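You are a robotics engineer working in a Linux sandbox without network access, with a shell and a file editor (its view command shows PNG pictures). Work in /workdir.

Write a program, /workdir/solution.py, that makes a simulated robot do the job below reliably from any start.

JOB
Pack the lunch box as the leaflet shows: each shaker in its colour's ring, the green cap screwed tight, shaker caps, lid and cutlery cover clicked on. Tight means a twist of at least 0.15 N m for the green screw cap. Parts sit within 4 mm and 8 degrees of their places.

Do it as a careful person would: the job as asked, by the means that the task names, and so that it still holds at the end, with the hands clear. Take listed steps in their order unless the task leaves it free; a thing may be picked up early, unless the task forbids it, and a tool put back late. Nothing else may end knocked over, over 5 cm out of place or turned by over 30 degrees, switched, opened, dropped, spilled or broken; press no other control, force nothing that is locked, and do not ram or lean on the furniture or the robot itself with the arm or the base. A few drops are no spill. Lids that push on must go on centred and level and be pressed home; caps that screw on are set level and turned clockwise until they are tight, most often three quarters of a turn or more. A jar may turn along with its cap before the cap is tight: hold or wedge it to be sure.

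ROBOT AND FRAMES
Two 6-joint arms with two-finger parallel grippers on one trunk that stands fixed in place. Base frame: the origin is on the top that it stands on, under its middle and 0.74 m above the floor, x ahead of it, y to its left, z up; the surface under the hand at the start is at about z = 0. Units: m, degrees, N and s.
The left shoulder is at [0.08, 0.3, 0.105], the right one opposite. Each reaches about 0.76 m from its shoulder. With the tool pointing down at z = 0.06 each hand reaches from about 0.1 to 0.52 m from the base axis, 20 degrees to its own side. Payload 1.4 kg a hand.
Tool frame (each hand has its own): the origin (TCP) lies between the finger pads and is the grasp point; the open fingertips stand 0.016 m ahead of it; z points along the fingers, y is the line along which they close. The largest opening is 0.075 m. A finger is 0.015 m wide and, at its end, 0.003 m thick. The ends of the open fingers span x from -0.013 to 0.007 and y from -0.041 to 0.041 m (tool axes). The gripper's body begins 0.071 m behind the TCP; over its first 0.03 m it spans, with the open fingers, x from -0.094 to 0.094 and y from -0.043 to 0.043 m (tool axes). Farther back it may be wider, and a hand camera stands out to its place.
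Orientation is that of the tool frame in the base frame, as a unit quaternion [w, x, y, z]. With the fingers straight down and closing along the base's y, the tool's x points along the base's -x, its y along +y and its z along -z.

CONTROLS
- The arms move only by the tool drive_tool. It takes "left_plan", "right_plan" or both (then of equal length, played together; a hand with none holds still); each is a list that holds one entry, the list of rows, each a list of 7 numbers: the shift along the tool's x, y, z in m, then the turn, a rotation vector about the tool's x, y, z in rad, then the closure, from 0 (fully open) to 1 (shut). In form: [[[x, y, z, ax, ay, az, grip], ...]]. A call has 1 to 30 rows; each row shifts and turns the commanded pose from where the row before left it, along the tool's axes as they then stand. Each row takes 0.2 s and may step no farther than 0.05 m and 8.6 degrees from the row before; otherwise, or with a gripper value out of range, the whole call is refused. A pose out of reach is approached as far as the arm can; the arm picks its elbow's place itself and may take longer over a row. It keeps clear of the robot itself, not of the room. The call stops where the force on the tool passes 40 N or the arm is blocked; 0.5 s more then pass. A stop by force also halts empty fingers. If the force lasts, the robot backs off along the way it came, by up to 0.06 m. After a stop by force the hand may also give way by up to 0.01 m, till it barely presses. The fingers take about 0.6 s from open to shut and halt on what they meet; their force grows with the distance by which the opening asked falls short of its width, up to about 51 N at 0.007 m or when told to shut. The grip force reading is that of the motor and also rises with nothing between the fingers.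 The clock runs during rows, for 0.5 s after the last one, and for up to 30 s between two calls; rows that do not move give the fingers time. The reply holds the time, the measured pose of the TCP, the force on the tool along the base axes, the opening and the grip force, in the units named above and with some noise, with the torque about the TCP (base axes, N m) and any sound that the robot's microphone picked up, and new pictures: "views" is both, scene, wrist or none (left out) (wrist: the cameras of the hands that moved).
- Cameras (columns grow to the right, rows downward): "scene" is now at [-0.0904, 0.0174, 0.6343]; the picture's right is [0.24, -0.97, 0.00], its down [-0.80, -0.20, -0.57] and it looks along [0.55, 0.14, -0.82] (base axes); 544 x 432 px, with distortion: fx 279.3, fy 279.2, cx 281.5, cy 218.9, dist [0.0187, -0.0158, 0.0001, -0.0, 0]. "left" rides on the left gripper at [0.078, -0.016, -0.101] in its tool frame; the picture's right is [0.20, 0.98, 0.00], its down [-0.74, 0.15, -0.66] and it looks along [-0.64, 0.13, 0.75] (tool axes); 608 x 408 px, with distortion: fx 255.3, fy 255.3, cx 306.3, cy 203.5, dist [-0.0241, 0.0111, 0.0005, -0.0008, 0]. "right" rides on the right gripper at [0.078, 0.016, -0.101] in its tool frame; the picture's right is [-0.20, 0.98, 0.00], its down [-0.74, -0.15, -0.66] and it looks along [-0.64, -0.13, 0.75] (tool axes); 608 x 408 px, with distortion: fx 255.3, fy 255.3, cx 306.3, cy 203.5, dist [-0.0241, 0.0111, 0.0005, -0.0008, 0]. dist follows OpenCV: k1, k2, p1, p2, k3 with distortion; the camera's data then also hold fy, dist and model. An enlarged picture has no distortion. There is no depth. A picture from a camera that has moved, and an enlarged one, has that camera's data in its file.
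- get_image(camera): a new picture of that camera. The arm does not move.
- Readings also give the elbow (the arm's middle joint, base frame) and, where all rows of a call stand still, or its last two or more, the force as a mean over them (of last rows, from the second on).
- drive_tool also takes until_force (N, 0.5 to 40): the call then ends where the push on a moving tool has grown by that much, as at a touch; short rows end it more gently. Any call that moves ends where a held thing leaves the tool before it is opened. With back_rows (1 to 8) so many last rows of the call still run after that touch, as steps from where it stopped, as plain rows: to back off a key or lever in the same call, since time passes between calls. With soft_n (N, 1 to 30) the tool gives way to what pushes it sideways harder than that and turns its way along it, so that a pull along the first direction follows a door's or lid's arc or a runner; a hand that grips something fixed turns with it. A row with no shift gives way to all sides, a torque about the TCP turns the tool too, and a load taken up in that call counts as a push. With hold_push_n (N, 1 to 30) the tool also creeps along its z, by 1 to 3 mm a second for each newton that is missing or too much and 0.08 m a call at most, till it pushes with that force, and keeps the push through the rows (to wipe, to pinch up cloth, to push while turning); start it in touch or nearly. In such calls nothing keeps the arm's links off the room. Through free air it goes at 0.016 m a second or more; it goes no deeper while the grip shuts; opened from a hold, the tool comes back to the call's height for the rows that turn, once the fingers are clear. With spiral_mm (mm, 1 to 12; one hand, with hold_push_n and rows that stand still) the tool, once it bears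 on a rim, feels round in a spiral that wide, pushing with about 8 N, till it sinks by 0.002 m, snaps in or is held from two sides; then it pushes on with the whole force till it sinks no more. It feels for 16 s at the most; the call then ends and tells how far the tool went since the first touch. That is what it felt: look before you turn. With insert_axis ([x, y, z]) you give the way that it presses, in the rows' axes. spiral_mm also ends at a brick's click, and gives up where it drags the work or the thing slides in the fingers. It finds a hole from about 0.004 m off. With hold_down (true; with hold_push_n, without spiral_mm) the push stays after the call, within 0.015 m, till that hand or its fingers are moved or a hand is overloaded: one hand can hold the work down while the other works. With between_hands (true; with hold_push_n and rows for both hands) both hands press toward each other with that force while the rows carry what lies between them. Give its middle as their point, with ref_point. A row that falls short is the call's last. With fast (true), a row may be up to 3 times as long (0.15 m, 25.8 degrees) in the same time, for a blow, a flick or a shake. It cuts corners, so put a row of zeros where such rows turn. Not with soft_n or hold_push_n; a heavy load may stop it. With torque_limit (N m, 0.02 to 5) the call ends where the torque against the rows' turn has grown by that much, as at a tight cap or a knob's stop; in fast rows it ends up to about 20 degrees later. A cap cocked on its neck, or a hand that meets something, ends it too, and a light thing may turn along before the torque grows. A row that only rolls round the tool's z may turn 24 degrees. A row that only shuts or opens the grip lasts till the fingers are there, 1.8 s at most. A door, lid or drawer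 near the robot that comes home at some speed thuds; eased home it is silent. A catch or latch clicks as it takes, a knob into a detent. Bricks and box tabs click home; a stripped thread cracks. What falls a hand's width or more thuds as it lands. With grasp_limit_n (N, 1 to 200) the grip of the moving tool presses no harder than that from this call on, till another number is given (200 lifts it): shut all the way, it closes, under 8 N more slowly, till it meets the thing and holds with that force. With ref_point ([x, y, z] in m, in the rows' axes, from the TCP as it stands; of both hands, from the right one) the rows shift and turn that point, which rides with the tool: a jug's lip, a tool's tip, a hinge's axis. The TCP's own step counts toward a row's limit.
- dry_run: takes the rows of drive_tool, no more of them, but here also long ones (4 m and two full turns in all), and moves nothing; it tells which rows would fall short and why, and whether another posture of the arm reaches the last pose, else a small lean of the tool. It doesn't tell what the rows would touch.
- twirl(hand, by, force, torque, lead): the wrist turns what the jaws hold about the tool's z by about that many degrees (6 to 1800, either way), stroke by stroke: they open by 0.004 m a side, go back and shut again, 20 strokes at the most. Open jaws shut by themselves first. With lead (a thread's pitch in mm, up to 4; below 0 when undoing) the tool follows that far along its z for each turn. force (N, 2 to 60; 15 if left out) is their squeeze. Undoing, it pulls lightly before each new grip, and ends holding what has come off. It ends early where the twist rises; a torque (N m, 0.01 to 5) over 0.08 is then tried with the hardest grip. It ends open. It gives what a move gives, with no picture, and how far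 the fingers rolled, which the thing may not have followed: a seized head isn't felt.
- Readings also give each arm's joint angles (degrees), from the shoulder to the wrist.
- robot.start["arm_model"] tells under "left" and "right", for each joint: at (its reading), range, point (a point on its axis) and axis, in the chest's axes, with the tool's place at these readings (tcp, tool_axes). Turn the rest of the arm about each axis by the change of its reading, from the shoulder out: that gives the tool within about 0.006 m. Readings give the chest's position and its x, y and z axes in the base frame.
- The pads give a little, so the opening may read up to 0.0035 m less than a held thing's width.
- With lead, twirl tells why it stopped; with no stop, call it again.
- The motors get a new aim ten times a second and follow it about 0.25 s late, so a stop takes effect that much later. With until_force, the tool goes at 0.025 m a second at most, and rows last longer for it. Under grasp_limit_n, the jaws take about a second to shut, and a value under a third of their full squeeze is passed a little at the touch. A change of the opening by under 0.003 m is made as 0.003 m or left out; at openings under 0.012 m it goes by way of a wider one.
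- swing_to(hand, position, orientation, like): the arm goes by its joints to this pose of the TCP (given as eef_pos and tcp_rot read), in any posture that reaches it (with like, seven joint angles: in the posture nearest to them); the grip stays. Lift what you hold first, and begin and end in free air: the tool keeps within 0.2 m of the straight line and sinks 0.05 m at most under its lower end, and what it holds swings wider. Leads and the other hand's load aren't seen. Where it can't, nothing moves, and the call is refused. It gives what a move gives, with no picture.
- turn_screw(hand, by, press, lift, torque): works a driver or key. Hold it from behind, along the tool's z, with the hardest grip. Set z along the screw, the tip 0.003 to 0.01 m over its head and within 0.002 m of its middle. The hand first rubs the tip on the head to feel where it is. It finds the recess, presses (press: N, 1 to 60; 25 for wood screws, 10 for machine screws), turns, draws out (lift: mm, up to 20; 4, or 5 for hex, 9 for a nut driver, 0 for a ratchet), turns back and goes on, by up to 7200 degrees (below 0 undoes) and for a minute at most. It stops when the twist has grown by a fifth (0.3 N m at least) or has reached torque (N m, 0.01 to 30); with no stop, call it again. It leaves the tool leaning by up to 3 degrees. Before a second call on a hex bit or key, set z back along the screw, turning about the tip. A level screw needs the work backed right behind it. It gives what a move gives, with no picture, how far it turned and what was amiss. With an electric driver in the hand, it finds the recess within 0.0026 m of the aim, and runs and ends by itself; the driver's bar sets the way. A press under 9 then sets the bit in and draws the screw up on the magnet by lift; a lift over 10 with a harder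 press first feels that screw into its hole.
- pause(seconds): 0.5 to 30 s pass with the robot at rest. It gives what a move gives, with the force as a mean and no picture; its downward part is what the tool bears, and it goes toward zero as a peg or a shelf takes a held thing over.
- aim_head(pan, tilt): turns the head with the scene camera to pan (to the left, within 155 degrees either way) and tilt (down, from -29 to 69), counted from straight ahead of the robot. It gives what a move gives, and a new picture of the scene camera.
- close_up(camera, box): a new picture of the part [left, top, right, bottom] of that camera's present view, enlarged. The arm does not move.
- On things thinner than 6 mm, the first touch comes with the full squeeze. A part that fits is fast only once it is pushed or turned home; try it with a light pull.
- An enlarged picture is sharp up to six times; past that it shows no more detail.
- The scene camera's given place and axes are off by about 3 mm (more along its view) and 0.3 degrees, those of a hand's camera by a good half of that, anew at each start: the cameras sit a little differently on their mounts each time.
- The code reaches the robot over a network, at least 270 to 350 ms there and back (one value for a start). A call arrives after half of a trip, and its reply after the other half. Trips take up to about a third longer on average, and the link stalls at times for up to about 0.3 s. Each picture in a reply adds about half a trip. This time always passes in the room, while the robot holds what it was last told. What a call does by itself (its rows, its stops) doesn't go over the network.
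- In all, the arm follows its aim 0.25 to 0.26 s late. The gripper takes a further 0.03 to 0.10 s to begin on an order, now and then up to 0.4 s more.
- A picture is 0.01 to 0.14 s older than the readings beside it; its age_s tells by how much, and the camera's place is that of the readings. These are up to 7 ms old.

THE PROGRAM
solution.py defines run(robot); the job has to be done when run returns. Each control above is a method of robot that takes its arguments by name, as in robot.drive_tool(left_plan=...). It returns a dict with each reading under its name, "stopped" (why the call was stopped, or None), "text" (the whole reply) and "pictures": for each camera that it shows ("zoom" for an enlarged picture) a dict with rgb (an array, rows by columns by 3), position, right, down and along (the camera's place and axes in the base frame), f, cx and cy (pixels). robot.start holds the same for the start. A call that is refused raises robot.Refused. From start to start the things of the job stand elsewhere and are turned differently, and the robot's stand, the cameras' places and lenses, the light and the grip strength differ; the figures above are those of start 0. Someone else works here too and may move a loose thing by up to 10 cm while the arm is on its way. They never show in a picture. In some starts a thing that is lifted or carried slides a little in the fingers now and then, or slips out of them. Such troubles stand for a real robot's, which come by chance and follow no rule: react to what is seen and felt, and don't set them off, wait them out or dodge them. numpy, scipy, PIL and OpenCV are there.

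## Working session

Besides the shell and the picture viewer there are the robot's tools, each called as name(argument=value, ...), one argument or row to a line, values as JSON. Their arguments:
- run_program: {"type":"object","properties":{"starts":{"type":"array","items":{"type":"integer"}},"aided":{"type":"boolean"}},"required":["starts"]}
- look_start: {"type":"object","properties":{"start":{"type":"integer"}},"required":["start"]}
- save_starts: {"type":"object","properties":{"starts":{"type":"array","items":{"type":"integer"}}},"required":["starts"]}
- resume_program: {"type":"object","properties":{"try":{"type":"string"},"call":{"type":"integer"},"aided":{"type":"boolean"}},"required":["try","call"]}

Start 0 reads:
time: 0.0
left_eef_pos: [0.3956, 0.2943, 0.1174]
left_tcp_rot: [-0.005, -0.001, 1.0, -0.005]
left_contact_force: [-0.1, 0.0, -0.6]
left_moment: [-0.05, -0.01, -0.01]
left_opening: 0.075
left_grasp_force: 0.0
left_joint angles: [0.6, 24.7, 0.0, 76.3, 79.7, 89.4, 0.7]
left_elbow: [0.1901, 0.2989, 0.345]
right_eef_pos: [0.3979, -0.2955, 0.1248]
right_tcp_rot: [-0.004, -0.009, 1.0, 0.006]
right_contact_force: [0.3, -0.5, -0.1]
right_moment: [0.0, 0.0, -0.03]
right_opening: 0.075
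right_grasp_force: 0.1
right_joint angles: [0.5, 25.2, 0.0, 73.8, 81.5, 89.3, -0.5]
right_elbow: [0.1929, -0.2989, 0.3439]
chest position: [-0.0, -0.0001, 0.1048]
chest axes: [[1.0, 0.0, 0.0], [0.0, 1.0, 0.0], [0.0, 0.0, 1.0]]
head pan, tilt: [14.0, 55.3]
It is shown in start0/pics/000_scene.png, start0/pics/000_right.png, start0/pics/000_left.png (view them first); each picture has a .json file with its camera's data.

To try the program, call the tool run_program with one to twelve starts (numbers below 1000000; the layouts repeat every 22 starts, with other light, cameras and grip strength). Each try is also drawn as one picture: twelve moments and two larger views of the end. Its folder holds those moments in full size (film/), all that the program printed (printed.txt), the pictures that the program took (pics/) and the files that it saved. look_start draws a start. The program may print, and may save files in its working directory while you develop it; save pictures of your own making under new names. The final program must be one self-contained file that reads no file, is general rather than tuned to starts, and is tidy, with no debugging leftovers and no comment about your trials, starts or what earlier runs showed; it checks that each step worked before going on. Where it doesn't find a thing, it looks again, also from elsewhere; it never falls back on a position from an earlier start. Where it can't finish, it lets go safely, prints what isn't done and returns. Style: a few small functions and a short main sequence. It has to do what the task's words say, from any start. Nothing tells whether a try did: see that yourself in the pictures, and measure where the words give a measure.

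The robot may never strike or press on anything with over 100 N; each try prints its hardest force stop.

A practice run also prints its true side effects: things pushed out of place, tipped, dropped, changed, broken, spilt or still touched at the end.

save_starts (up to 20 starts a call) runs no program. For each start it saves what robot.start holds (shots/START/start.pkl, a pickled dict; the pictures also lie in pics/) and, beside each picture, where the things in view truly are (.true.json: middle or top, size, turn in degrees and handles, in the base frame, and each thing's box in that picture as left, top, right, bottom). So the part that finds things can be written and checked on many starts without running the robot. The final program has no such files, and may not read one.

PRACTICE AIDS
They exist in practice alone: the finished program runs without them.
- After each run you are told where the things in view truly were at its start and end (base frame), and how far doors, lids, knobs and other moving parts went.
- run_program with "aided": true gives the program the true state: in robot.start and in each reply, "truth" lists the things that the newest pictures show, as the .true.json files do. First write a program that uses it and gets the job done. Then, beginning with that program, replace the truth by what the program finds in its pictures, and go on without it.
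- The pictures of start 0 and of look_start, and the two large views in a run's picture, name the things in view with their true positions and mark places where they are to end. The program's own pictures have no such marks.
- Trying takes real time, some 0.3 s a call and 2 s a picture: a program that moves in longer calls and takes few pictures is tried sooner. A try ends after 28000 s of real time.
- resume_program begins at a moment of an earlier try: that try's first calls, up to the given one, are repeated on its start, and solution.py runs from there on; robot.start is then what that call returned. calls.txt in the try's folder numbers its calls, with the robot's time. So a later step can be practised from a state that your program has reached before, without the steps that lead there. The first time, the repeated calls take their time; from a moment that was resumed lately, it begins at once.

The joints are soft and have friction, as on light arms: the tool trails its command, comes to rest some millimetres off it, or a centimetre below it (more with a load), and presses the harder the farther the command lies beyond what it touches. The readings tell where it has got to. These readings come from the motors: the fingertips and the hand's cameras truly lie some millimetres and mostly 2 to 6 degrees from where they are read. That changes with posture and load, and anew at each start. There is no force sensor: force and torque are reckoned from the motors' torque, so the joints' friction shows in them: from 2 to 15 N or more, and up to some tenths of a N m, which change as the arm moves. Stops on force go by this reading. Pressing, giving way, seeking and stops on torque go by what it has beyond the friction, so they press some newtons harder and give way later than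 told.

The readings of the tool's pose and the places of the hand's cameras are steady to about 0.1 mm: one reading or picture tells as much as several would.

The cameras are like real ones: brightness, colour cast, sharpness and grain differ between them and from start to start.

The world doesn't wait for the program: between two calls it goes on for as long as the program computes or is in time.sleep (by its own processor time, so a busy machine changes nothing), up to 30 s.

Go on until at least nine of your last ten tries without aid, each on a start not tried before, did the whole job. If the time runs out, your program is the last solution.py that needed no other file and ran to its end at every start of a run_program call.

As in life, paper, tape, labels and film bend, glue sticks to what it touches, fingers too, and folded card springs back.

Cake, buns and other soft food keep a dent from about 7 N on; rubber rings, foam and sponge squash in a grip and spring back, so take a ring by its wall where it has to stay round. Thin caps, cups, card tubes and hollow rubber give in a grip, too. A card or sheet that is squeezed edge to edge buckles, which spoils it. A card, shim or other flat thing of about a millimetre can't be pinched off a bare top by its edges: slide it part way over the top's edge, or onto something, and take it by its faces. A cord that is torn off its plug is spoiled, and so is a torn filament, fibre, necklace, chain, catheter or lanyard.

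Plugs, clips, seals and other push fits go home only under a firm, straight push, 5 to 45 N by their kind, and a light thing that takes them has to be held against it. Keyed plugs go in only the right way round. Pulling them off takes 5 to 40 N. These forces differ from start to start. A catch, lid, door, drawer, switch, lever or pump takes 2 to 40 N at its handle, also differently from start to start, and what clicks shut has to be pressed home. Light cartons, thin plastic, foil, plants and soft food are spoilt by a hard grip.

```bash
cd /workdir; ls -laR . | head -50; nproc; free -g; python3 -V; python3 -c "import cv2, numpy, scipy; print(cv2.__version__, numpy.__version__, scipy.__version__)"; for f in start0/pics/*.json; do echo $f; cat $f; echo; done
```

```text
.:
total 16
drwxr-xr-x  4 agent agent 4096 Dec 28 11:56 .
drwxr-xr-x 22 root  root  4096 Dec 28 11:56 ..
drwxr-xr-x  2 agent agent 4096 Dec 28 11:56 pics
drwxr-xr-x  3 agent agent 4096 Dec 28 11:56 start0

./pics:
total 8
drwxr-xr-x 2 agent agent 4096 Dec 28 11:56 .
drwxr-xr-x 4 agent agent 4096 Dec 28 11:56 ..

./start0:
total 12
drwxr-xr-x 3 agent agent 4096 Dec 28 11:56 .
drwxr-xr-x 4 agent agent 4096 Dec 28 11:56 ..
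drwxr-xr-x 2 agent agent 4096 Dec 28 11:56 pics

./start0/pics:
total 1096
drwxr-xr-x 2 agent agent   4096 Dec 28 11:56 .
drwxr-xr-x 3 agent agent   4096 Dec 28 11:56 ..
-rw-r--r-- 1 agent agent    276 Jan  1  1970 000_left.json
-rw-r--r-- 1 agent agent 385206 Jan  1  1970 000_left.png
-rw-r--r-- 1 agent agent    278 Jan  1  1970 000_right.json
-rw-r--r-- 1 agent agent 358889 Jan  1  1970 000_right.png
-rw-r--r-- 1 agent agent    275 Jan  1  1970 000_scene.json
-rw-r--r-- 1 agent agent 349120 Jan  1  1970 000_scene.png
2
               total        used        free      shared  buff/cache   available
Mem:               3           0           3           0           0           3
Swap:              0           0           0
Python 3.13.15
4.12.0 2.3.5 1.16.1
start0/pics/000_left.json
{"position": [0.3187, 0.2792, 0.2204], "right": [-0.2073, 0.9782, -0.009], "down": [0.7441, 0.1636, 0.6477], "along": [0.6351, 0.1275, -0.7618], "f": 255.3, "cx": 306.3, "cy": 203.5, "fy": 255.3, "dist": [-0.0241, 0.0111, 0.0005, -0.0008, 0], "model": "radial", "age_s": 0.11}
start0/pics/000_right.json
{"position": [0.3204, -0.2827, 0.2267], "right": [0.1853, 0.9827, 0.0095], "down": [0.7463, -0.147, 0.6492], "along": [0.6393, -0.1132, -0.7606], "f": 255.3, "cx": 306.3, "cy": 203.5, "fy": 255.3, "dist": [-0.0241, 0.0111, 0.0005, -0.0008, 0], "model": "radial", "age_s": 0.109}
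start0/pics/000_scene.json
{"position": [-0.0904, 0.0174, 0.6343], "right": [0.2428, -0.9701, 0.0], "down": [-0.7973, -0.1995, -0.5697], "along": [0.5527, 0.1383, -0.8218], "f": 279.3, "cx": 281.5, "cy": 218.9, "fy": 279.2, "dist": [0.0187, -0.0158, 0.0001, -0.0, 0], "model": "radial", "age_s": 0.092}
```

View /workdir/start0/pics/000_scene.png

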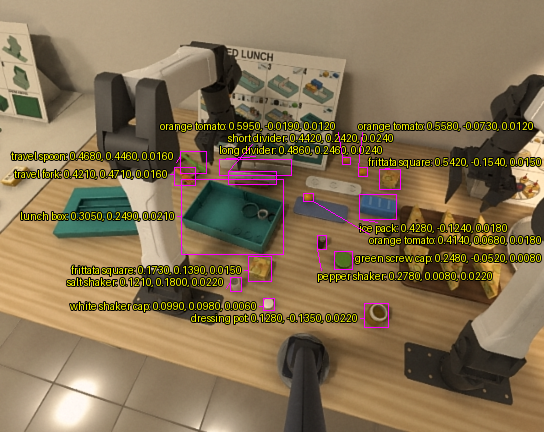

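View /workdir/start0/pics/000_right.png

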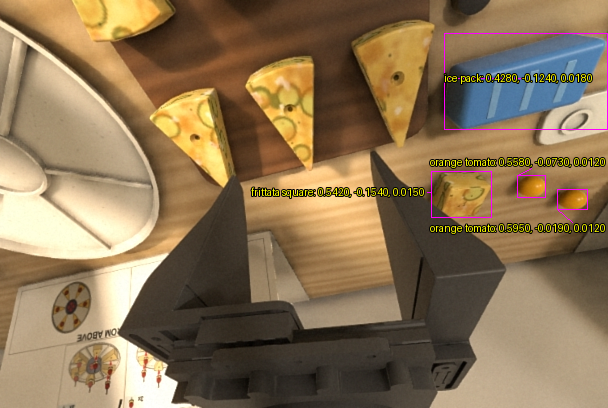

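View /workdir/start0/pics/000_left.png

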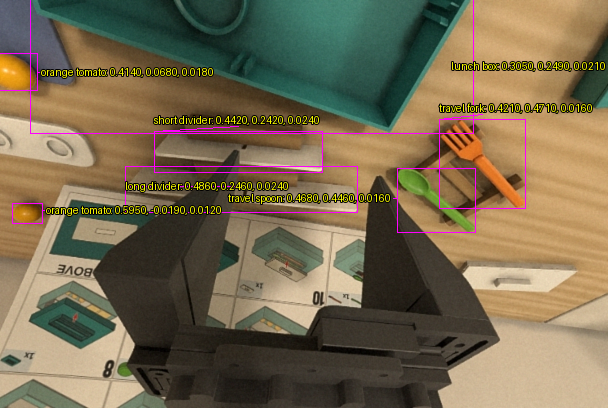

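save_starts(
  starts=[0,1,2,3,4,5,6,7,8,9,10,11,12,13,14,15,16,17,18,19],
)

```text
shots/0: start.pkl, pics/000_scene.true.json, pics/000_right.true.json, pics/000_left.true.json
shots/1: start.pkl, pics/000_scene.true.json, pics/000_right.true.json, pics/000_left.true.json
shots/2: start.pkl, pics/000_scene.true.json, pics/000_right.true.json, pics/000_left.true.json
shots/3: start.pkl, pics/000_scene.true.json, pics/000_right.true.json, pics/000_left.true.json
shots/4: start.pkl, pics/000_scene.true.json, pics/000_right.true.json, pics/000_left.true.json
shots/5: start.pkl, pics/000_scene.true.json, pics/000_right.true.json, pics/000_left.true.json
shots/6: start.pkl, pics/000_scene.true.json, pics/000_right.true.json, pics/000_left.true.json
shots/7: start.pkl, pics/000_scene.true.json, pics/000_right.true.json, pics/000_left.true.json
shots/8: start.pkl, pics/000_scene.true.json, pics/000_right.true.json, pics/000_left.true.json
shots/9: start.pkl, pics/000_scene.true.json, pics/000_right.true.json, pics/000_left.true.json
shots/10: start.pkl, pics/000_scene.true.json, pics/000_right.true.json, pics/000_left.true.json
shots/11: start.pkl, pics/000_scene.true.json, pics/000_right.true.json, pics/000_left.true.json
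shots/12: start.pkl, pics/000_scene.true.json, pics/000_right.true.json, pics/000_left.true.json
shots/13: start.pkl, pics/000_scene.true.json, pics/000_right.true.json, pics/000_left.true.json
shots/14: start.pkl, pics/000_scene.true.json, pics/000_right.true.json, pics/000_left.true.json
shots/15: start.pkl, pics/000_scene.true.json, pics/000_right.true.json, pics/000_left.true.json
shots/16: start.pkl, pics/000_scene.true.json, pics/000_right.true.json, pics/000_left.true.json
shots/17: start.pkl, pics/000_scene.true.json, pics/000_right.true.json, pics/000_left.true.json
shots/18: start.pkl, pics/000_scene.true.json, pics/000_right.true.json, pics/000_left.true.json
shots/19: start.pkl, pics/000_scene.true.json, pics/000_right.true.json, pics/000_left.true.json
```

look_start(
  start=1,
)

```text
time: 0.0
left_eef_pos: [0.398, 0.2945, 0.1246]
left_tcp_rot: [-0.002, -0.002, 1.0, -0.006]
left_contact_force: [-0.1, 0.0, 0.2]
left_moment: [0.0, -0.02, -0.01]
left_opening: 0.0749
left_grasp_force: 0.1
left_joint angles: [0.5, 24.9, 0.0, 74.2, 81.0, 89.3, 0.7]
left_elbow: [0.191, 0.299, 0.344]
right_eef_pos: [0.398, -0.2946, 0.1245]
right_tcp_rot: [-0.006, 0.004, 1.0, 0.006]
right_contact_force: [0.1, 0.7, 0.7]
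right_moment: [-0.03, -0.03, 0.0]
right_opening: 0.0749
right_grasp_force: 0.1
right_joint angles: [0.4, 25.4, 0.0, 73.6, 81.6, 89.2, 0.8]
right_elbow: [0.1931, -0.299, 0.3431]
chest position: [-0.0002, -0.0002, 0.1052]
chest axes: [[1.0, 0.0, 0.0], [0.0, 1.0, 0.0], [0.0, 0.0, 1.0]]
head pan, tilt: [26.9, 57.9]
pictures: runs/002_start1/pics/000_scene.png, runs/002_start1/pics/000_right.png, runs/002_start1/pics/000_left.png
```

```bash
cd /workdir; ls shots/0 shots/0/pics; cat shots/0/pics/000_scene.true.json; echo; python3 -c "
import pickle
s=pickle.load(open('shots/0/start.pkl','rb'))
for k,v in s.items():
    if k=='pictures':
        for c,p in v.items(): print(c,{a:(b if a!='rgb' else b.shape) for a,b in p.items()})
    else: print(k,':',v)
"
```

```text
shots/0:
pics
start.pkl

shots/0/pics:
000_left.json
000_left.png
000_left.true.json
000_right.json
000_right.png
000_right.true.json
000_scene.json
000_scene.png
000_scene.true.json
{"time_s": 0.0, "things": [{"name": "lunch box", "centre": [0.305, 0.249, 0.021], "size": [0.226, 0.146, 0.042], "yaw": -97.0, "tilt": 0, "foot_top_z": [0.0, 0.042], "box": [181, 179, 283, 254]}, {"name": "long divider", "centre": [0.486, 0.246, 0.024], "size": [0.219, 0.003, 0.036], "yaw": -85.0, "tilt": 0, "foot_top_z": [0.006, 0.042], "box": [219, 159, 291, 175]}, {"name": "short divider", "centre": [0.442, 0.242, 0.024], "size": [0.139, 0.003, 0.036], "yaw": -85.0, "tilt": 0, "foot_top_z": [0.006, 0.042], "box": [228, 171, 276, 184]}, {"name": "ice pack", "centre": [0.428, -0.124, 0.018], "size": [0.092, 0.046, 0.036], "yaw": -92.0, "tilt": 0, "foot_top_z": [0.0, 0.036], "box": [359, 194, 396, 219]}, {"name": "frittata square", "centre": [0.173, 0.139, 0.015], "size": [0.043, 0.043, 0.03], "yaw": 85.0, "tilt": 0, "foot_top_z": [0.0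, 0.03], "box": [248, 256, 271, 281]}, {"name": "frittata square", "centre": [0.542, -0.154, 0.015], "size": [0.043, 0.043, 0.03], "yaw": -13.0, "tilt": 0, "foot_top_z": [0.0, 0.03], "box": [379, 169, 400, 189]}, {"name": "orange tomato", "centre": [0.558, -0.073, 0.012], "size": [0.024, 0.024, 0.024], "yaw": -99.0, "tilt": 0, "foot_top_z": [0.0, 0.024], "box": [358, 167, 367, 176]}, {"name": "orange tomato", "centre": [0.595, -0.019, 0.012], "size": [0.024, 0.024, 0.024], "yaw": -143.0, "tilt": 0, "foot_top_z": [0.0, 0.024], "box": [342, 157, 350, 164]}, {"name": "orange tomato", "centre": [0.414, 0.068, 0.018], "size": [0.024, 0.024, 0.024], "yaw": 116.0, "tilt": 0, "foot_top_z": [0.006, 0.03], "box": [303, 193, 313, 201]}, {"name": "dressing pot", "centre": [0.128, -0.135, 0.022], "size": [0.04, 0.04, 0.044], "yaw": -170.0, "tilt": 0, "foot_top_z": [0.0, 0.044], "box": [364, 303, 388, 327]}, {"name": "salt shaker", "centre": [0.121, 0.18, 0.022], "size": [0.02, 0.02, 0.043], "yaw": -119.0, "tilt": 0, "foot_top_z": [0.0, 0.043], "box": [230, 277, 241, 291]}, {"name": "pepper shaker", "centre": [0.278, 0.008, 0.022], "size": [0.02, 0.02, 0.043], "yaw": 177.0, "tilt": 0, "foot_top_z": [0.0, 0.043], "box": [317, 235, 326, 249]}, {"name": "travel fork", "centre": [0.421, 0.471, 0.016], "size": [0.135, 0.02, 0.008], "yaw": -118.0, "tilt": 0, "foot_top_z": [0.012, 0.02], "box": [174, 167, 195, 185]}, {"name": "travel spoon", "centre": [0.468, 0.446, 0.016], "size": [0.135, 0.02, 0.008], "yaw": -118.0, "tilt": 0, "foot_top_z": [0.012, 0.02], "box": [180, 151, 206, 173]}, {"name": "green screw cap", "centre": [0.248, -0.052, 0.008], "size": [0.043, 0.043, 0.015], "yaw": 171.0, "tilt": 0, "foot_top_z": [0.0, 0.015], "box": [334, 251, 352, 269]}, {"name": "white shaker cap", "centre":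 [0.099, 0.098, 0.006], "size": [0.024, 0.024, 0.012], "yaw": -153.0, "tilt": 0, "foot_top_z": [0.0, 0.012], "box": [263, 298, 274, 310]}]}
stopped : None
text : time: 0.0
left_eef_pos: [0.3956, 0.2943, 0.1174]
left_tcp_rot: [-0.005, -0.001, 1.0, -0.005]
left_contact_force: [-0.1, 0.0, -0.6]
left_moment: [-0.05, -0.01, -0.01]
left_opening: 0.075
left_grasp_force: 0.0
left_joint angles: [0.6, 24.7, 0.0, 76.3, 79.7, 89.4, 0.7]
left_elbow: [0.1901, 0.2989, 0.345]
right_eef_pos: [0.3979, -0.2955, 0.1248]
right_tcp_rot: [-0.004, -0.009, 1.0, 0.006]
right_contact_force: [0.3, -0.5, -0.1]
right_moment: [0.0, 0.0, -0.03]
right_opening: 0.075
right_grasp_force: 0.1
right_joint angles: [0.5, 25.2, 0.0, 73.8, 81.5, 89.3, -0.5]
right_elbow: [0.1929, -0.2989, 0.3439]
chest position: [-0.0, -0.0001, 0.1048]
chest axes: [[1.0, 0.0, 0.0], [0.0, 1.0, 0.0], [0.0, 0.0, 1.0]]
head pan, tilt: [14.0, 55.3]
time : 0.0
left_eef_pos : [0.3956, 0.2943, 0.1174]
left_tcp_rot : [-0.005, -0.001, 1.0, -0.005]
left_contact_force : [-0.1, 0.0, -0.6]
left_moment : [-0.05, -0.01, -0.01]
left_opening : 0.075
left_grasp_force : 0.0
left_joint angles : [0.6, 24.7, 0.0, 76.3, 79.7, 89.4, 0.7]
left_elbow : [0.1901, 0.2989, 0.345]
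right_eef_pos : [0.3979, -0.2955, 0.1248]
right_tcp_rot : [-0.004, -0.009, 1.0, 0.006]
right_contact_force : [0.3, -0.5, -0.1]
right_moment : [0.0, 0.0, -0.03]
right_opening : 0.075
right_grasp_force : 0.1
right_joint angles : [0.5, 25.2, 0.0, 73.8, 81.5, 89.3, -0.5]
right_elbow : [0.1929, -0.2989, 0.3439]
chest position : [-0.0, -0.0001, 0.1048]
chest axes : [[1.0, 0.0, 0.0], [0.0, 1.0, 0.0], [0.0, 0.0, 1.0]]
head pan, tilt : [14.0, 55.3]
scene {'position': array([-0.0904,  0.0174,  0.6343]), 'right': array([ 0.2428, -0.9701,  0.    ]), 'down': array([-0.7973, -0.1995, -0.5697]), 'along': array([ 0.5527,  0.1383, -0.8218]), 'f': 279.3, 'cx': 281.5, 'cy': 218.9, 'fy': 279.2, 'dist': array([ 0.0187, -0.0158,  0.0001, -0.    ,  0.    ]), 'model': 'radial', 'age_s': 0.092, 'rgb': (432, 544, 3)}
right {'position': array([ 0.3204, -0.2827,  0.2267]), 'right': array([0.1853, 0.9827, 0.0095]), 'down': array([ 0.7463, -0.147 ,  0.6492]), 'along': array([ 0.6393, -0.1132, -0.7606]), 'f': 255.3, 'cx': 306.3, 'cy': 203.5, 'fy': 255.3, 'dist': array([-0.0241,  0.0111,  0.0005, -0.0008,  0.    ]), 'model': 'radial', 'age_s': 0.109, 'rgb': (408, 608, 3)}
left {'position': array([0.3187, 0.2792, 0.2204]), 'right': array([-0.2073,  0.9782, -0.009 ]), 'down': array([0.7441, 0.1636, 0.6477]), 'along': array([ 0.6351,  0.1275, -0.7618]), 'f': 255.3, 'cx': 306.3, 'cy': 203.5, 'fy': 255.3, 'dist': array([-0.0241,  0.0111,  0.0005, -0.0008,  0.    ]), 'model': 'radial', 'age_s': 0.11, 'rgb': (408, 608, 3)}
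arm_model : {'left': {'at': [0.59, 24.66, 0.0, 76.29, 79.67, 89.39, 0.73], 'range': [[-148.0, 173.0], [-88.0, 118.0], [0.0, 0.0], [2.0, 175.0], [-88.0, 88.0], [2.0, 178.0], [-118.0, 118.0]], 'point': [[0.06, 0.3, -0.0409], [0.08, 0.2998, 0.0], [0.08, 0.2998, 0.0], [0.1901, 0.2986, 0.24], [0.4421, 0.296, 0.2523], [0.4808, 0.2957, 0.1779], [0.4409, 0.2957, 0.143]], 'axis': [[0.0, 0.0, -1.0], [0.0103, 0.9999, 0.0], [0.0, 0.0, 0.0], [0.0103, 0.9999, 0.0], [0.0103, 0.9999, 0.0], [0.9999, -0.0103, -0.0108], [0.0109, 0.0105, 0.9999]], 'slides': [False, False, False, False, False, False, False], 'tcp': [0.3955, 0.2942, 0.0125], 'tool_axes': [[-0.9999, -0.0025, 0.0109], [-0.0026, 0.9999, -0.0105], [-0.0109, -0.0105, -0.9999]]}, 'right': {'at': [0.46, 25.25, 0.0, 73.76, 81.5, 89.32, -0.49], 'range': [[-148.0, 173.0], [-88.0, 118.0], [0.0, 0.0], [2.0, 175.0], [-88.0, 88.0], [2.0, 178.0], [-118.0, 118.0]], 'point': [[0.06, -0.3, -0.0409], [0.08, -0.2998, 0.0], [0.08, -0.2998, 0.0], [0.1926, -0.2989, 0.2388], [0.444, -0.2969, 0.2597], [0.4828, -0.2966, 0.1854], [0.443, -0.2965, 0.1504]], 'axis': [[0.0, 0.0, 1.0], [-0.0081, 1.0, 0.0], [0.0, 0.0, 0.0], [-0.0081, 1.0, 0.0], [-0.0081, 1.0, 0.0], [-0.9999, -0.0081, 0.0089], [-0.0089, 0.0118, -0.9999]], 'slides': [False, False, False, False, False, False, False], 'tcp': [0.3978, -0.2957, 0.0198], 'tool_axes': [[-0.9998, -0.0167, 0.0088], [-0.0166, 0.9998, 0.0119], [-0.0089, 0.0118, -0.9999]]}}
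```

View /workdir/runs/002_start1/pics/000_scene.png

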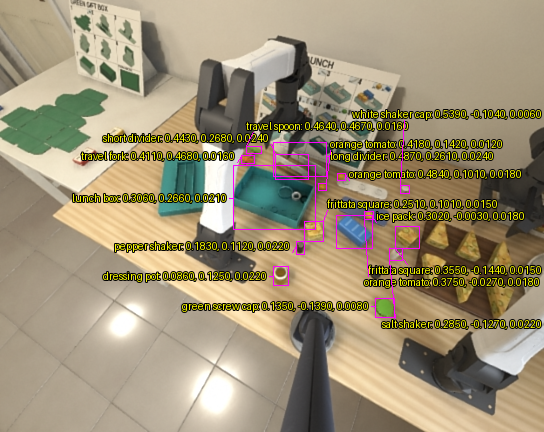

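```bash
cd /workdir; mkdir -p tmp; python3 -c "
import json,glob
from collections import defaultdict
for s in range(20):
    d={}
    for c in ['scene','left','right']:
        for t in json.load(open(f'shots/{s}/pics/000_{c}.true.json'))['things']:
            d[(t['name'],tuple(t['centre']))]=t
    print('==',s)
    for k,t in sorted(d.items()):
        print('  ',t['name'],t['centre'],t['yaw'],t['tilt'], t['size'] if s<2 else '', {a:b for a,b in t.items() if a not in ('name','centre','yaw','tilt','size','foot_top_z','box')} or '')
" | head -220
python3 -c "
from PIL import Image
im=Image.open('shots/0/pics/000_scene.png').resize((1632,1296),Image.LANCZOS); im.save('tmp/a.png')"
```

```text
== 0
   dressing pot [0.128, -0.135, 0.022] -170.0 0 [0.04, 0.04, 0.044] 
   frittata square [0.173, 0.139, 0.015] 85.0 0 [0.043, 0.043, 0.03] 
   frittata square [0.542, -0.154, 0.015] -13.0 0 [0.043, 0.043, 0.03] 
   green screw cap [0.248, -0.052, 0.008] 171.0 0 [0.043, 0.043, 0.015] 
   ice pack [0.428, -0.124, 0.018] -92.0 0 [0.092, 0.046, 0.036] 
   long divider [0.486, 0.246, 0.024] -85.0 0 [0.219, 0.003, 0.036] 
   lunch box [0.305, 0.249, 0.021] -97.0 0 [0.226, 0.146, 0.042] 
   orange tomato [0.414, 0.068, 0.018] 116.0 0 [0.024, 0.024, 0.024] 
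   orange tomato [0.558, -0.073, 0.012] -99.0 0 [0.024, 0.024, 0.024] 
   orange tomato [0.595, -0.019, 0.012] -143.0 0 [0.024, 0.024, 0.024] 
   pepper shaker [0.278, 0.008, 0.022] 177.0 0 [0.02, 0.02, 0.043] 
   salt shaker [0.121, 0.18, 0.022] -119.0 0 [0.02, 0.02, 0.043] 
   short divider [0.442, 0.242, 0.024] -85.0 0 [0.139, 0.003, 0.036] 
   travel fork [0.421, 0.471, 0.016] -118.0 0 [0.135, 0.02, 0.008] 
   travel spoon [0.468, 0.446, 0.016] -118.0 0 [0.135, 0.02, 0.008] 
   white shaker cap [0.099, 0.098, 0.006] -153.0 0 [0.024, 0.024, 0.012] 
== 1
   dressing pot [0.086, 0.125, 0.022] 34.0 0 [0.04, 0.04, 0.044] 
   frittata square [0.251, 0.101, 0.015] 41.0 0 [0.043, 0.043, 0.03] 
   frittata square [0.355, -0.144, 0.015] -114.0 0 [0.043, 0.043, 0.03] 
   green screw cap [0.135, -0.139, 0.008] 99.0 0 [0.043, 0.043, 0.015] 
   ice pack [0.302, -0.003, 0.018] -110.0 0 [0.092, 0.046, 0.036] 
   long divider [0.487, 0.261, 0.024] -100.0 0 [0.219, 0.003, 0.036] 
   lunch box [0.306, 0.266, 0.021] -87.0 0 [0.226, 0.146, 0.042] 
   orange tomato [0.375, -0.027, 0.018] -167.0 0 [0.024, 0.024, 0.024] 
   orange tomato [0.418, 0.142, 0.012] -32.0 0 [0.024, 0.024, 0.024] 
   orange tomato [0.484, 0.101, 0.018] -19.0 23 [0.024, 0.024, 0.024] 
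   pepper shaker [0.183, 0.112, 0.022] -82.0 0 [0.02, 0.02, 0.043] 
   salt shaker [0.285, -0.127, 0.022] 106.0 0 [0.02, 0.02, 0.043] 
   short divider [0.443, 0.268, 0.024] -100.0 0 [0.139, 0.003, 0.036] 
   travel fork [0.411, 0.468, 0.016] -91.0 0 [0.135, 0.02, 0.008] 
   travel spoon [0.464, 0.467, 0.016] -91.0 0 [0.135, 0.02, 0.008] 
   white shaker cap [0.539, -0.104, 0.006] -162.0 0 [0.024, 0.024, 0.012] 
== 2
   dressing pot [0.104, -0.038, 0.022] -5.0 0  
   frittata square [0.41, 0.077, 0.021] 55.0 0  
   frittata square [0.448, -0.128, 0.015] -24.0 0  
   green screw cap [0.304, 0.027, 0.008] -95.0 0  
   ice pack [0.256, 0.108, 0.018] -172.0 0  
   long divider [0.453, 0.25, 0.024] -94.0 0  
   lunch box [0.235, 0.328, 0.021] 179.0 0  
   orange tomato [0.228, -0.035, 0.012] -118.0 0  
   orange tomato [0.301, -0.075, 0.012] 170.0 0  
   orange tomato [0.41, -0.034, 0.018] 26.0 0  
   pepper shaker [0.335, 0.188, 0.022] -166.0 0  
   salt shaker [0.18, 0.171, 0.022] 127.0 0  
   short divider [0.409, 0.253, 0.024] -94.0 0  
   travel fork [0.374, 0.486, 0.016] -54.0 0  
   travel spoon [0.416, 0.517, 0.016] -54.0 0  
   white shaker cap [0.09, 0.139, 0.006] 111.0 0  
== 3
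   dressing pot [0.171, 0.191, 0.022] 12.0 0  
   frittata square [0.312, 0.263, 0.015] -162.0 0  
   frittata square [0.408, 0.111, 0.015] 111.0 0  
   green screw cap [0.165, 0.274, 0.008] 176.0 0  
   ice pack [0.284, 0.17, 0.018] -4.0 0  
   long divider [0.471, 0.482, 0.024] -107.0 0  
   lunch box [0.219, 0.464, 0.021] -167.0 0  
   orange tomato [0.26, 0.099, 0.012] -144.0 0  
   orange tomato [0.394, 0.047, 0.012] 168.0 0  
   orange tomato [0.62, 0.237, 0.012] 167.0 0  
   pepper shaker [0.593, 0.096, 0.022] -176.0 0  
   salt shaker [0.337, 0.332, 0.022] -86.0 0  
   short divider [0.428, 0.495, 0.024] -107.0 0  
   travel fork [0.44, 0.699, 0.016] -74.0 0  
   travel spoon [0.491, 0.714, 0.016] -74.0 0  
   white shaker cap [0.193, 0.044, 0.006] 159.0 0  
== 4
   dressing pot [0.104, -0.026, 0.022] 83.0 0  
   frittata square [0.343, -0.516, 0.015] -14.0 0  
   frittata square [0.414, -0.292, 0.019] 11.0 8  
   green screw cap [0.146, -0.41, 0.008] -77.0 0  
   ice pack [0.291, -0.365, 0.018] -176.0 0  
   long divider [0.481, -0.174, 0.024] -83.0 0  
   lunch box [0.323, -0.131, 0.021] -89.0 0  
   orange tomato [0.309, -0.305, 0.012] -150.0 0  
   orange tomato [0.406, -0.363, 0.018] 130.0 0  
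   orange tomato [0.55, -0.412, 0.012] 149.0 0  
   pepper shaker [0.246, -0.465, 0.022] 57.0 0  
   salt shaker [0.082, -0.518, 0.022] -61.0 0  
   short divider [0.437, -0.179, 0.024] -83.0 0  
   travel fork [0.421, 0.079, 0.016] -92.0 0  
   travel spoon [0.474, 0.077, 0.016] -92.0 0  
   white shaker cap [0.528, -0.525, 0.006] -170.0 0  
== 5
   dressing pot [0.35, -0.192, 0.022] 160.0 0  
   frittata square [0.28, 0.02, 0.015] -88.0 0  
   frittata square [0.39, -0.093, 0.021] -72.0 0  
   green screw cap [0.356, 0.049, 0.008] 171.0 0  
   ice pack [0.181, -0.206, 0.018] 17.0 0  
   long divider [0.453, 0.167, 0.024] -108.0 0  
   lunch box [0.243, 0.207, 0.021] 177.0 0  
   orange tomato [0.105, -0.084, 0.012] 172.0 0  
   orange tomato [0.322, -0.122, 0.012] -72.0 0  
   orange tomato [0.331, -0.074, 0.012] 92.0 0  
   pepper shaker [0.245, -0.049, 0.022] -59.0 0  
   salt shaker [0.226, 0.005, 0.022] 175.0 0  
   short divider [0.411, 0.181, 0.024] -108.0 0  
   travel fork [0.352, 0.407, 0.016] -122.0 0  
   travel spoon [0.396, 0.379, 0.016] -122.0 0  
   white shaker cap [0.434, -0.218, 0.006] 10.0 0  
== 6
   dressing pot [0.285, -0.048, 0.022] 94.0 0  
   frittata square [0.381, 0.096, 0.021] -40.0 0  
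   frittata square [0.463, -0.032, 0.015] 157.0 0  
   green screw cap [0.332, 0.19, 0.008] -88.0 0  
   ice pack [0.172, 0.15, 0.018] -169.0 0  
   long divider [0.483, 0.363, 0.024] -84.0 0  
   lunch box [0.251, 0.362, 0.021] 132.0 0  
   orange tomato [0.425, 0.237, 0.012] -26.0 0  
   orange tomato [0.469, 0.131, 0.018] 25.0 0  
   orange tomato [0.644, 0.079, 0.012] -162.0 0  
   pepper shaker [0.124, -0.032, 0.022] -144.0 0  
   salt shaker [0.063, 0.064, 0.022] 171.0 0  
   short divider [0.439, 0.358, 0.024] -84.0 0  
   travel fork [0.416, 0.583, 0.016] -87.0 0  
   travel spoon [0.469, 0.586, 0.016] -87.0 0  
   white shaker cap [0.275, 0.078, 0.006] -115.0 0  
== 7
   dressing pot [0.136, 0.048, 0.022] -99.0 0  
   frittata square [0.25, -0.063, 0.015] -98.0 0  
   frittata square [0.431, -0.011, 0.019] 37.0 12  
   green screw cap [0.148, 0.175, 0.008] -144.0 0  
   ice pack [0.315, -0.055, 0.018] -90.0 0  
   long divider [0.487, 0.163, 0.024] -77.0 0  
   lunch box [0.3, 0.132, 0.021] -91.0 0  
   orange tomato [0.362, -0.218, 0.012] -68.0 0  
   orange tomato [0.508, -0.128, 0.018] -76.0 0  
   orange tomato [0.576, -0.112, 0.012] -27.0 0  
   pepper shaker [0.542, -0.226, 0.022] -44.0 0  
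   salt shaker [0.252, -0.143, 0.022] 76.0 0  
   short divider [0.444, 0.153, 0.024] -77.0 0  
   travel fork [0.428, 0.376, 0.016] -69.0 0  
   travel spoon [0.478, 0.395, 0.016] -69.0 0  
   white shaker cap [0.114, -0.156, 0.006] -32.0 0  
== 8
   dressing pot [0.175, 0.123, 0.022] -97.0 0  
   frittata square [0.273, -0.116, 0.015] 112.0 0  
   frittata square [0.387, -0.344, 0.015] 108.0 0  
   green screw cap [0.255, -0.335, 0.008] 165.0 0  
   ice pack [0.592, -0.343, 0.018] -111.0 0  
   long divider [0.486, 0.061, 0.024] -88.0 0  
   lunch box [0.312, 0.055, 0.021] -90.0 0  
   orange tomato [0.224, -0.197, 0.012] 118.0 0  
   orange tomato [0.326, -0.242, 0.012] 84.0 0  
   orange tomato [0.484, -0.314, 0.012] -17.0 0  
   pepper shaker [0.249, -0.264, 0.022] -56.0 0  
   salt shaker [0.186, -0.111, 0.022] 106.0 0  
   short divider [0.442, 0.06, 0.024] -88.0 0  
   travel fork [0.43, 0.309, 0.016] -99.0 0  
   travel spoon [0.482, 0.301, 0.016] -99.0 0  
   white shaker cap [0.175, -0.171, 0.006] 20.0 0  
== 9
   dressing pot [0.149, 0.156, 0.022] -137.0 0  
   frittata square [0.306, -0.04, 0.015] 69.0 0  
   frittata square [0.389, -0.046, 0.021] -124.0 0  
   green screw cap [0.326, 0.059, 0.008] 21.0 0  
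   ice pack [0.126, -0.133, 0.018] 95.0 0  
   long divider [0.459, 0.253, 0.024] -94.0 0  
   lunch box [0.302, 0.268, 0.021] -90.0 0  
   orange tomato [0.244, 0.095, 0.012] 142.0 0  
   orange tomato [0.278, -0.147, 0.012] -122.0 0  
   orange tomato [0.475, 0.117, 0.012] 4.0 99  
   pepper shaker [0.619, 0.02, 0.022] -162.0 0  
   salt shaker [0.092, 0.092, 0.022] -87.0 0  
   short divider [0.415, 0.256, 0.024] -94.0 0  
   travel fork [0.401, 0.498, 0.016] -68.0 0  
   travel spoon [0.45, 0.517, 0.016] -68.0 0  
   white shaker cap [0.1, -0.023, 0.006] -53.0 0  
== 10
   dressing pot [0.117, -0.108, 0.022] 65.0 0  
   frittata square [0.41, 0.046, 0.015] -3.0 0  
   frittata square [0.562, -0.211, 0.015] -156.0 0  
   green screw cap [0.17, -0.206, 0.008] -71.0 0  
   ice pack [0.277, -0.083, 0.018] -99.0 0  
   long divider [0.502, 0.14, 0.024] -84.0 0  
   lunch box [0.292, 0.152, 0.021] -89.0 0  
   orange tomato [0.077, 0.041, 0.012] -155.0 0  
   orange tomato [0.43, -0.238, 0.012] 21.0 0  
   orange tomato [0.507, -0.044, 0.018] -38.0 0  
   pepper shaker [0.282, -0.004, 0.022] 26.0 0  
   salt shaker [0.159, 0.146, 0.022] 16.0 0  
   short divider [0.458, 0.135, 0.024] -84.0 0  
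   travel fork [0.454, 0.36, 0.016] -85.0 0  
   travel spoon [0.506, 0.365, 0.016] -85.0 0  
   white shaker cap [0.231, -0.234, 0.006] -77.0 0  
== 11
   dressing pot [0.152, 0.072, 0.022] 98.0 0  
   frittata square [0.233, -0.154, 0.015] 39.0 0  
   frittata square [0.371, -0.177, 0.021] 88.0 0  
   green screw cap [0.202, -0.31, 0.008] 2.0 0  
   ice pack [0.13, -0.087, 0.018] 91.0 0  
   long divider [0.492, 0.08, 0.024] -85.0 0  
   lunch box [0.305, 0.039, 0.021] -93.0 0  
   orange tomato [0.286, -0.221, 0.012] 77.0 0  
   orange tomato [0.418, -0.24, 0.018] 146.0 0  
   orange tomato [0.616, -0.272, 0.012] 40.0 0  
   pepper shaker [0.55, -0.279, 0.022] -56.0 0  
   salt shaker [0.315, -0.134, 0.022] 76.0 0  
   short divider [0.448, 0.076, 0.024] -85.0 0  
   travel fork [0.429, 0.279, 0.016] -92.0 0  
   travel spoon [0.482, 0.278, 0.016] -92.0 0  
   white shaker cap [0.269, -0.321, 0.006] 24.0 0  
== 12
   dressing pot [0.364, 0.237, 0.022] 143.0 0  
   frittata square [0.221, 0.226, 0.015] -58.0 0  
   frittata square [0.356, 0.072, 0.019] -67.0 9  
   green screw cap [0.521, -0.003, 0.008] -158.0 0  
   ice pack [0.217, -0.005, 0.018] -33.0 0  
   long divider [0.485, 0.383, 0.024] -99.0 0  
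   lunch box [0.242, 0.378, 0.021] -9.0 0  
   orange tomato [0.364, -0.004, 0.012] -135.0 0  
   orange tomato [0.493, 0.15, 0.018] 133.0 30  
   orange tomato [0.612, 0.098, 0.012] 14.0 0  
   pepper shaker [0.278, 0.117, 0.022] -14.0 0  
   salt shaker [0.158, 0.138, 0.022] 127.0 0  
   short divider [0.442, 0.39, 0.024] -99.0 0  
   travel fork [0.438, 0.587, 0.016] -73.0 0  
   travel spoon [0.489, 0.602, 0.016] -73.0 0  
```

View /workdir/tmp/a.png

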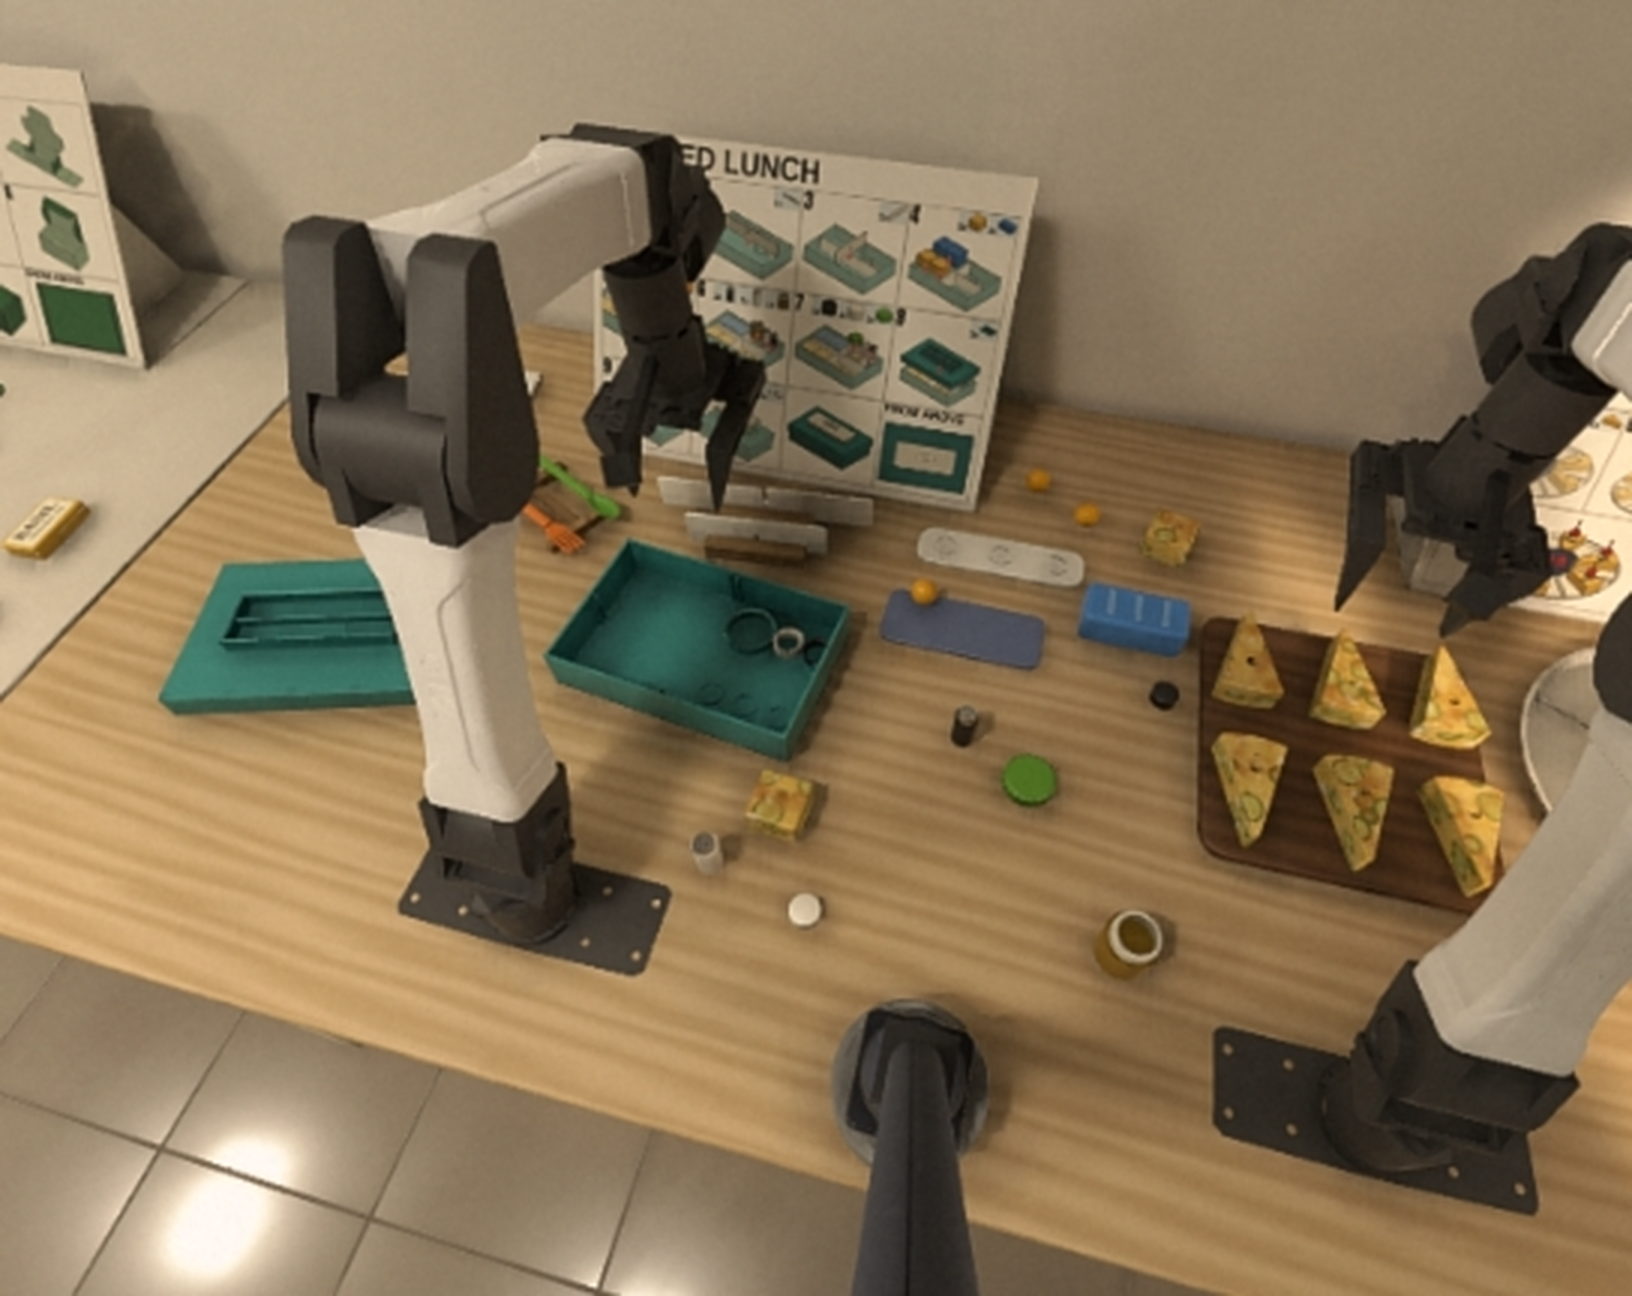

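```bash
cd /workdir; cat > solution.py <<'EOF'
import numpy as np, os, time
def run(robot):
    print(os.getcwd(), os.listdir('.'))
    print([a for a in dir(robot) if not a.startswith('_')])
    r = robot.swing_to(hand='left', position=[0.2, 0.6, 0.3], orientation=[0,0,1,0])
    print(r['text'])
    r = robot.aim_head(pan=18, tilt=35)
    print(r['text'])
    p = r['pictures']['scene']
    def px(P):
        d=np.array(P)-p['position']
        return p['cx']+p['f']*d@p['right']/(d@p['along']), p['cy']+p['f']*d@p['down']/(d@p['along'])
    u,v=px([0.58,0.26,0.15])
    print(u,v)
    r=robot.close_up(camera='scene', box=[int(u-90),int(v-72),int(u+90),int(v+72)])
    print(r['text'], r['pictures']['zoom']['rgb'].shape)
    for du in (-40,40):
        for dv in (-32,32):
            r=robot.close_up(camera='scene', box=[int(u+du-45),int(v+dv-36),int(u+du+45),int(v+dv+36)])
    r = robot.aim_head(pan=25, tilt=58)
    print(r.get('truth'))
EOF
```

```text
(no output)
```

run_program(
  starts=[0],
  aided=true,
)

```text
start 0: the program crashed; ended at 0 s after 1 calls; force stops 0; side effects: none; picture: runs/003_start0/film.png
truly, at the start (base frame, m): lunch box middle [0.305, 0.249, 0.021], turned -97.0 degrees; long divider middle [0.486, 0.246, 0.024], turned -85.0 degrees; short divider middle [0.442, 0.242, 0.024], turned -85.0 degrees; ice pack middle [0.428, -0.124, 0.018], turned -92.0 degrees; frittata square middle [0.173, 0.139, 0.015], turned 85.0 degrees; frittata square middle [0.542, -0.154, 0.015], turned -13.0 degrees; orange tomato middle [0.558, -0.073, 0.012], turned -99.0 degrees; orange tomato middle [0.595, -0.019, 0.012], turned -143.0 degrees; orange tomato middle [0.414, 0.068, 0.018], turned 116.0 degrees; dressing pot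 middle [0.128, -0.135, 0.022], turned -170.0 degrees; salt shaker middle [0.121, 0.18, 0.022], turned -119.0 degrees; pepper shaker middle [0.278, 0.008, 0.022], turned 177.0 degrees; travel fork middle [0.421, 0.471, 0.016], turned -118.0 degrees; travel spoon middle [0.468, 0.446, 0.016], turned -118.0 degrees; green screw cap middle [0.248, -0.052, 0.008], turned 171.0 degrees; white shaker cap middle [0.099, 0.098, 0.006], turned -153.0 degrees
truly, at the end (base frame, m): lunch box middle [0.305, 0.249, 0.021], turned -97.0 degrees; long divider middle [0.486, 0.246, 0.024], turned -85.0 degrees; short divider middle [0.442, 0.242, 0.024], turned -85.0 degrees; ice pack middle [0.428, -0.124, 0.018], turned -92.0 degrees; frittata square middle [0.173, 0.139, 0.015], turned 85.0 degrees; frittata square middle [0.542, -0.154, 0.015], turned -13.0 degrees; orange tomato middle [0.558, -0.073, 0.012], turned -99.0 degrees; orange tomato middle [0.595, -0.019, 0.012], turned -143.0 degrees; orange tomato middle [0.414, 0.068, 0.018], turned 116.0 degrees; dressing pot middle [0.128, -0.135, 0.022], turned -170.0 degrees; salt shaker middle [0.121, 0.18, 0.022], turned -119.0 degrees; pepper shaker middle [0.278, 0.008, 0.022], turned 177.0 degrees; travel fork middle [0.421, 0.471, 0.016], turned -118.0 degrees; travel spoon middle [0.468, 0.446, 0.016], turned -118.0 degrees; green screw cap middle [0.248, -0.052, 0.008], turned 171.0 degrees; white shaker cap middle [0.099, 0.098, 0.006], turned -153.0 degrees
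/workdir/runs/003_start0 ['.link', 'solution.py', 'printed.txt', 'pics']
['Refused', 'start']
Traceback (most recent call last):
  File "solution.py", line 5, in run
    r = robot.swing_to(hand='left', position=[0.2, 0.6, 0.3], orientation=[0,0,1,0])
Refused: it found no way there; nothing moved
```

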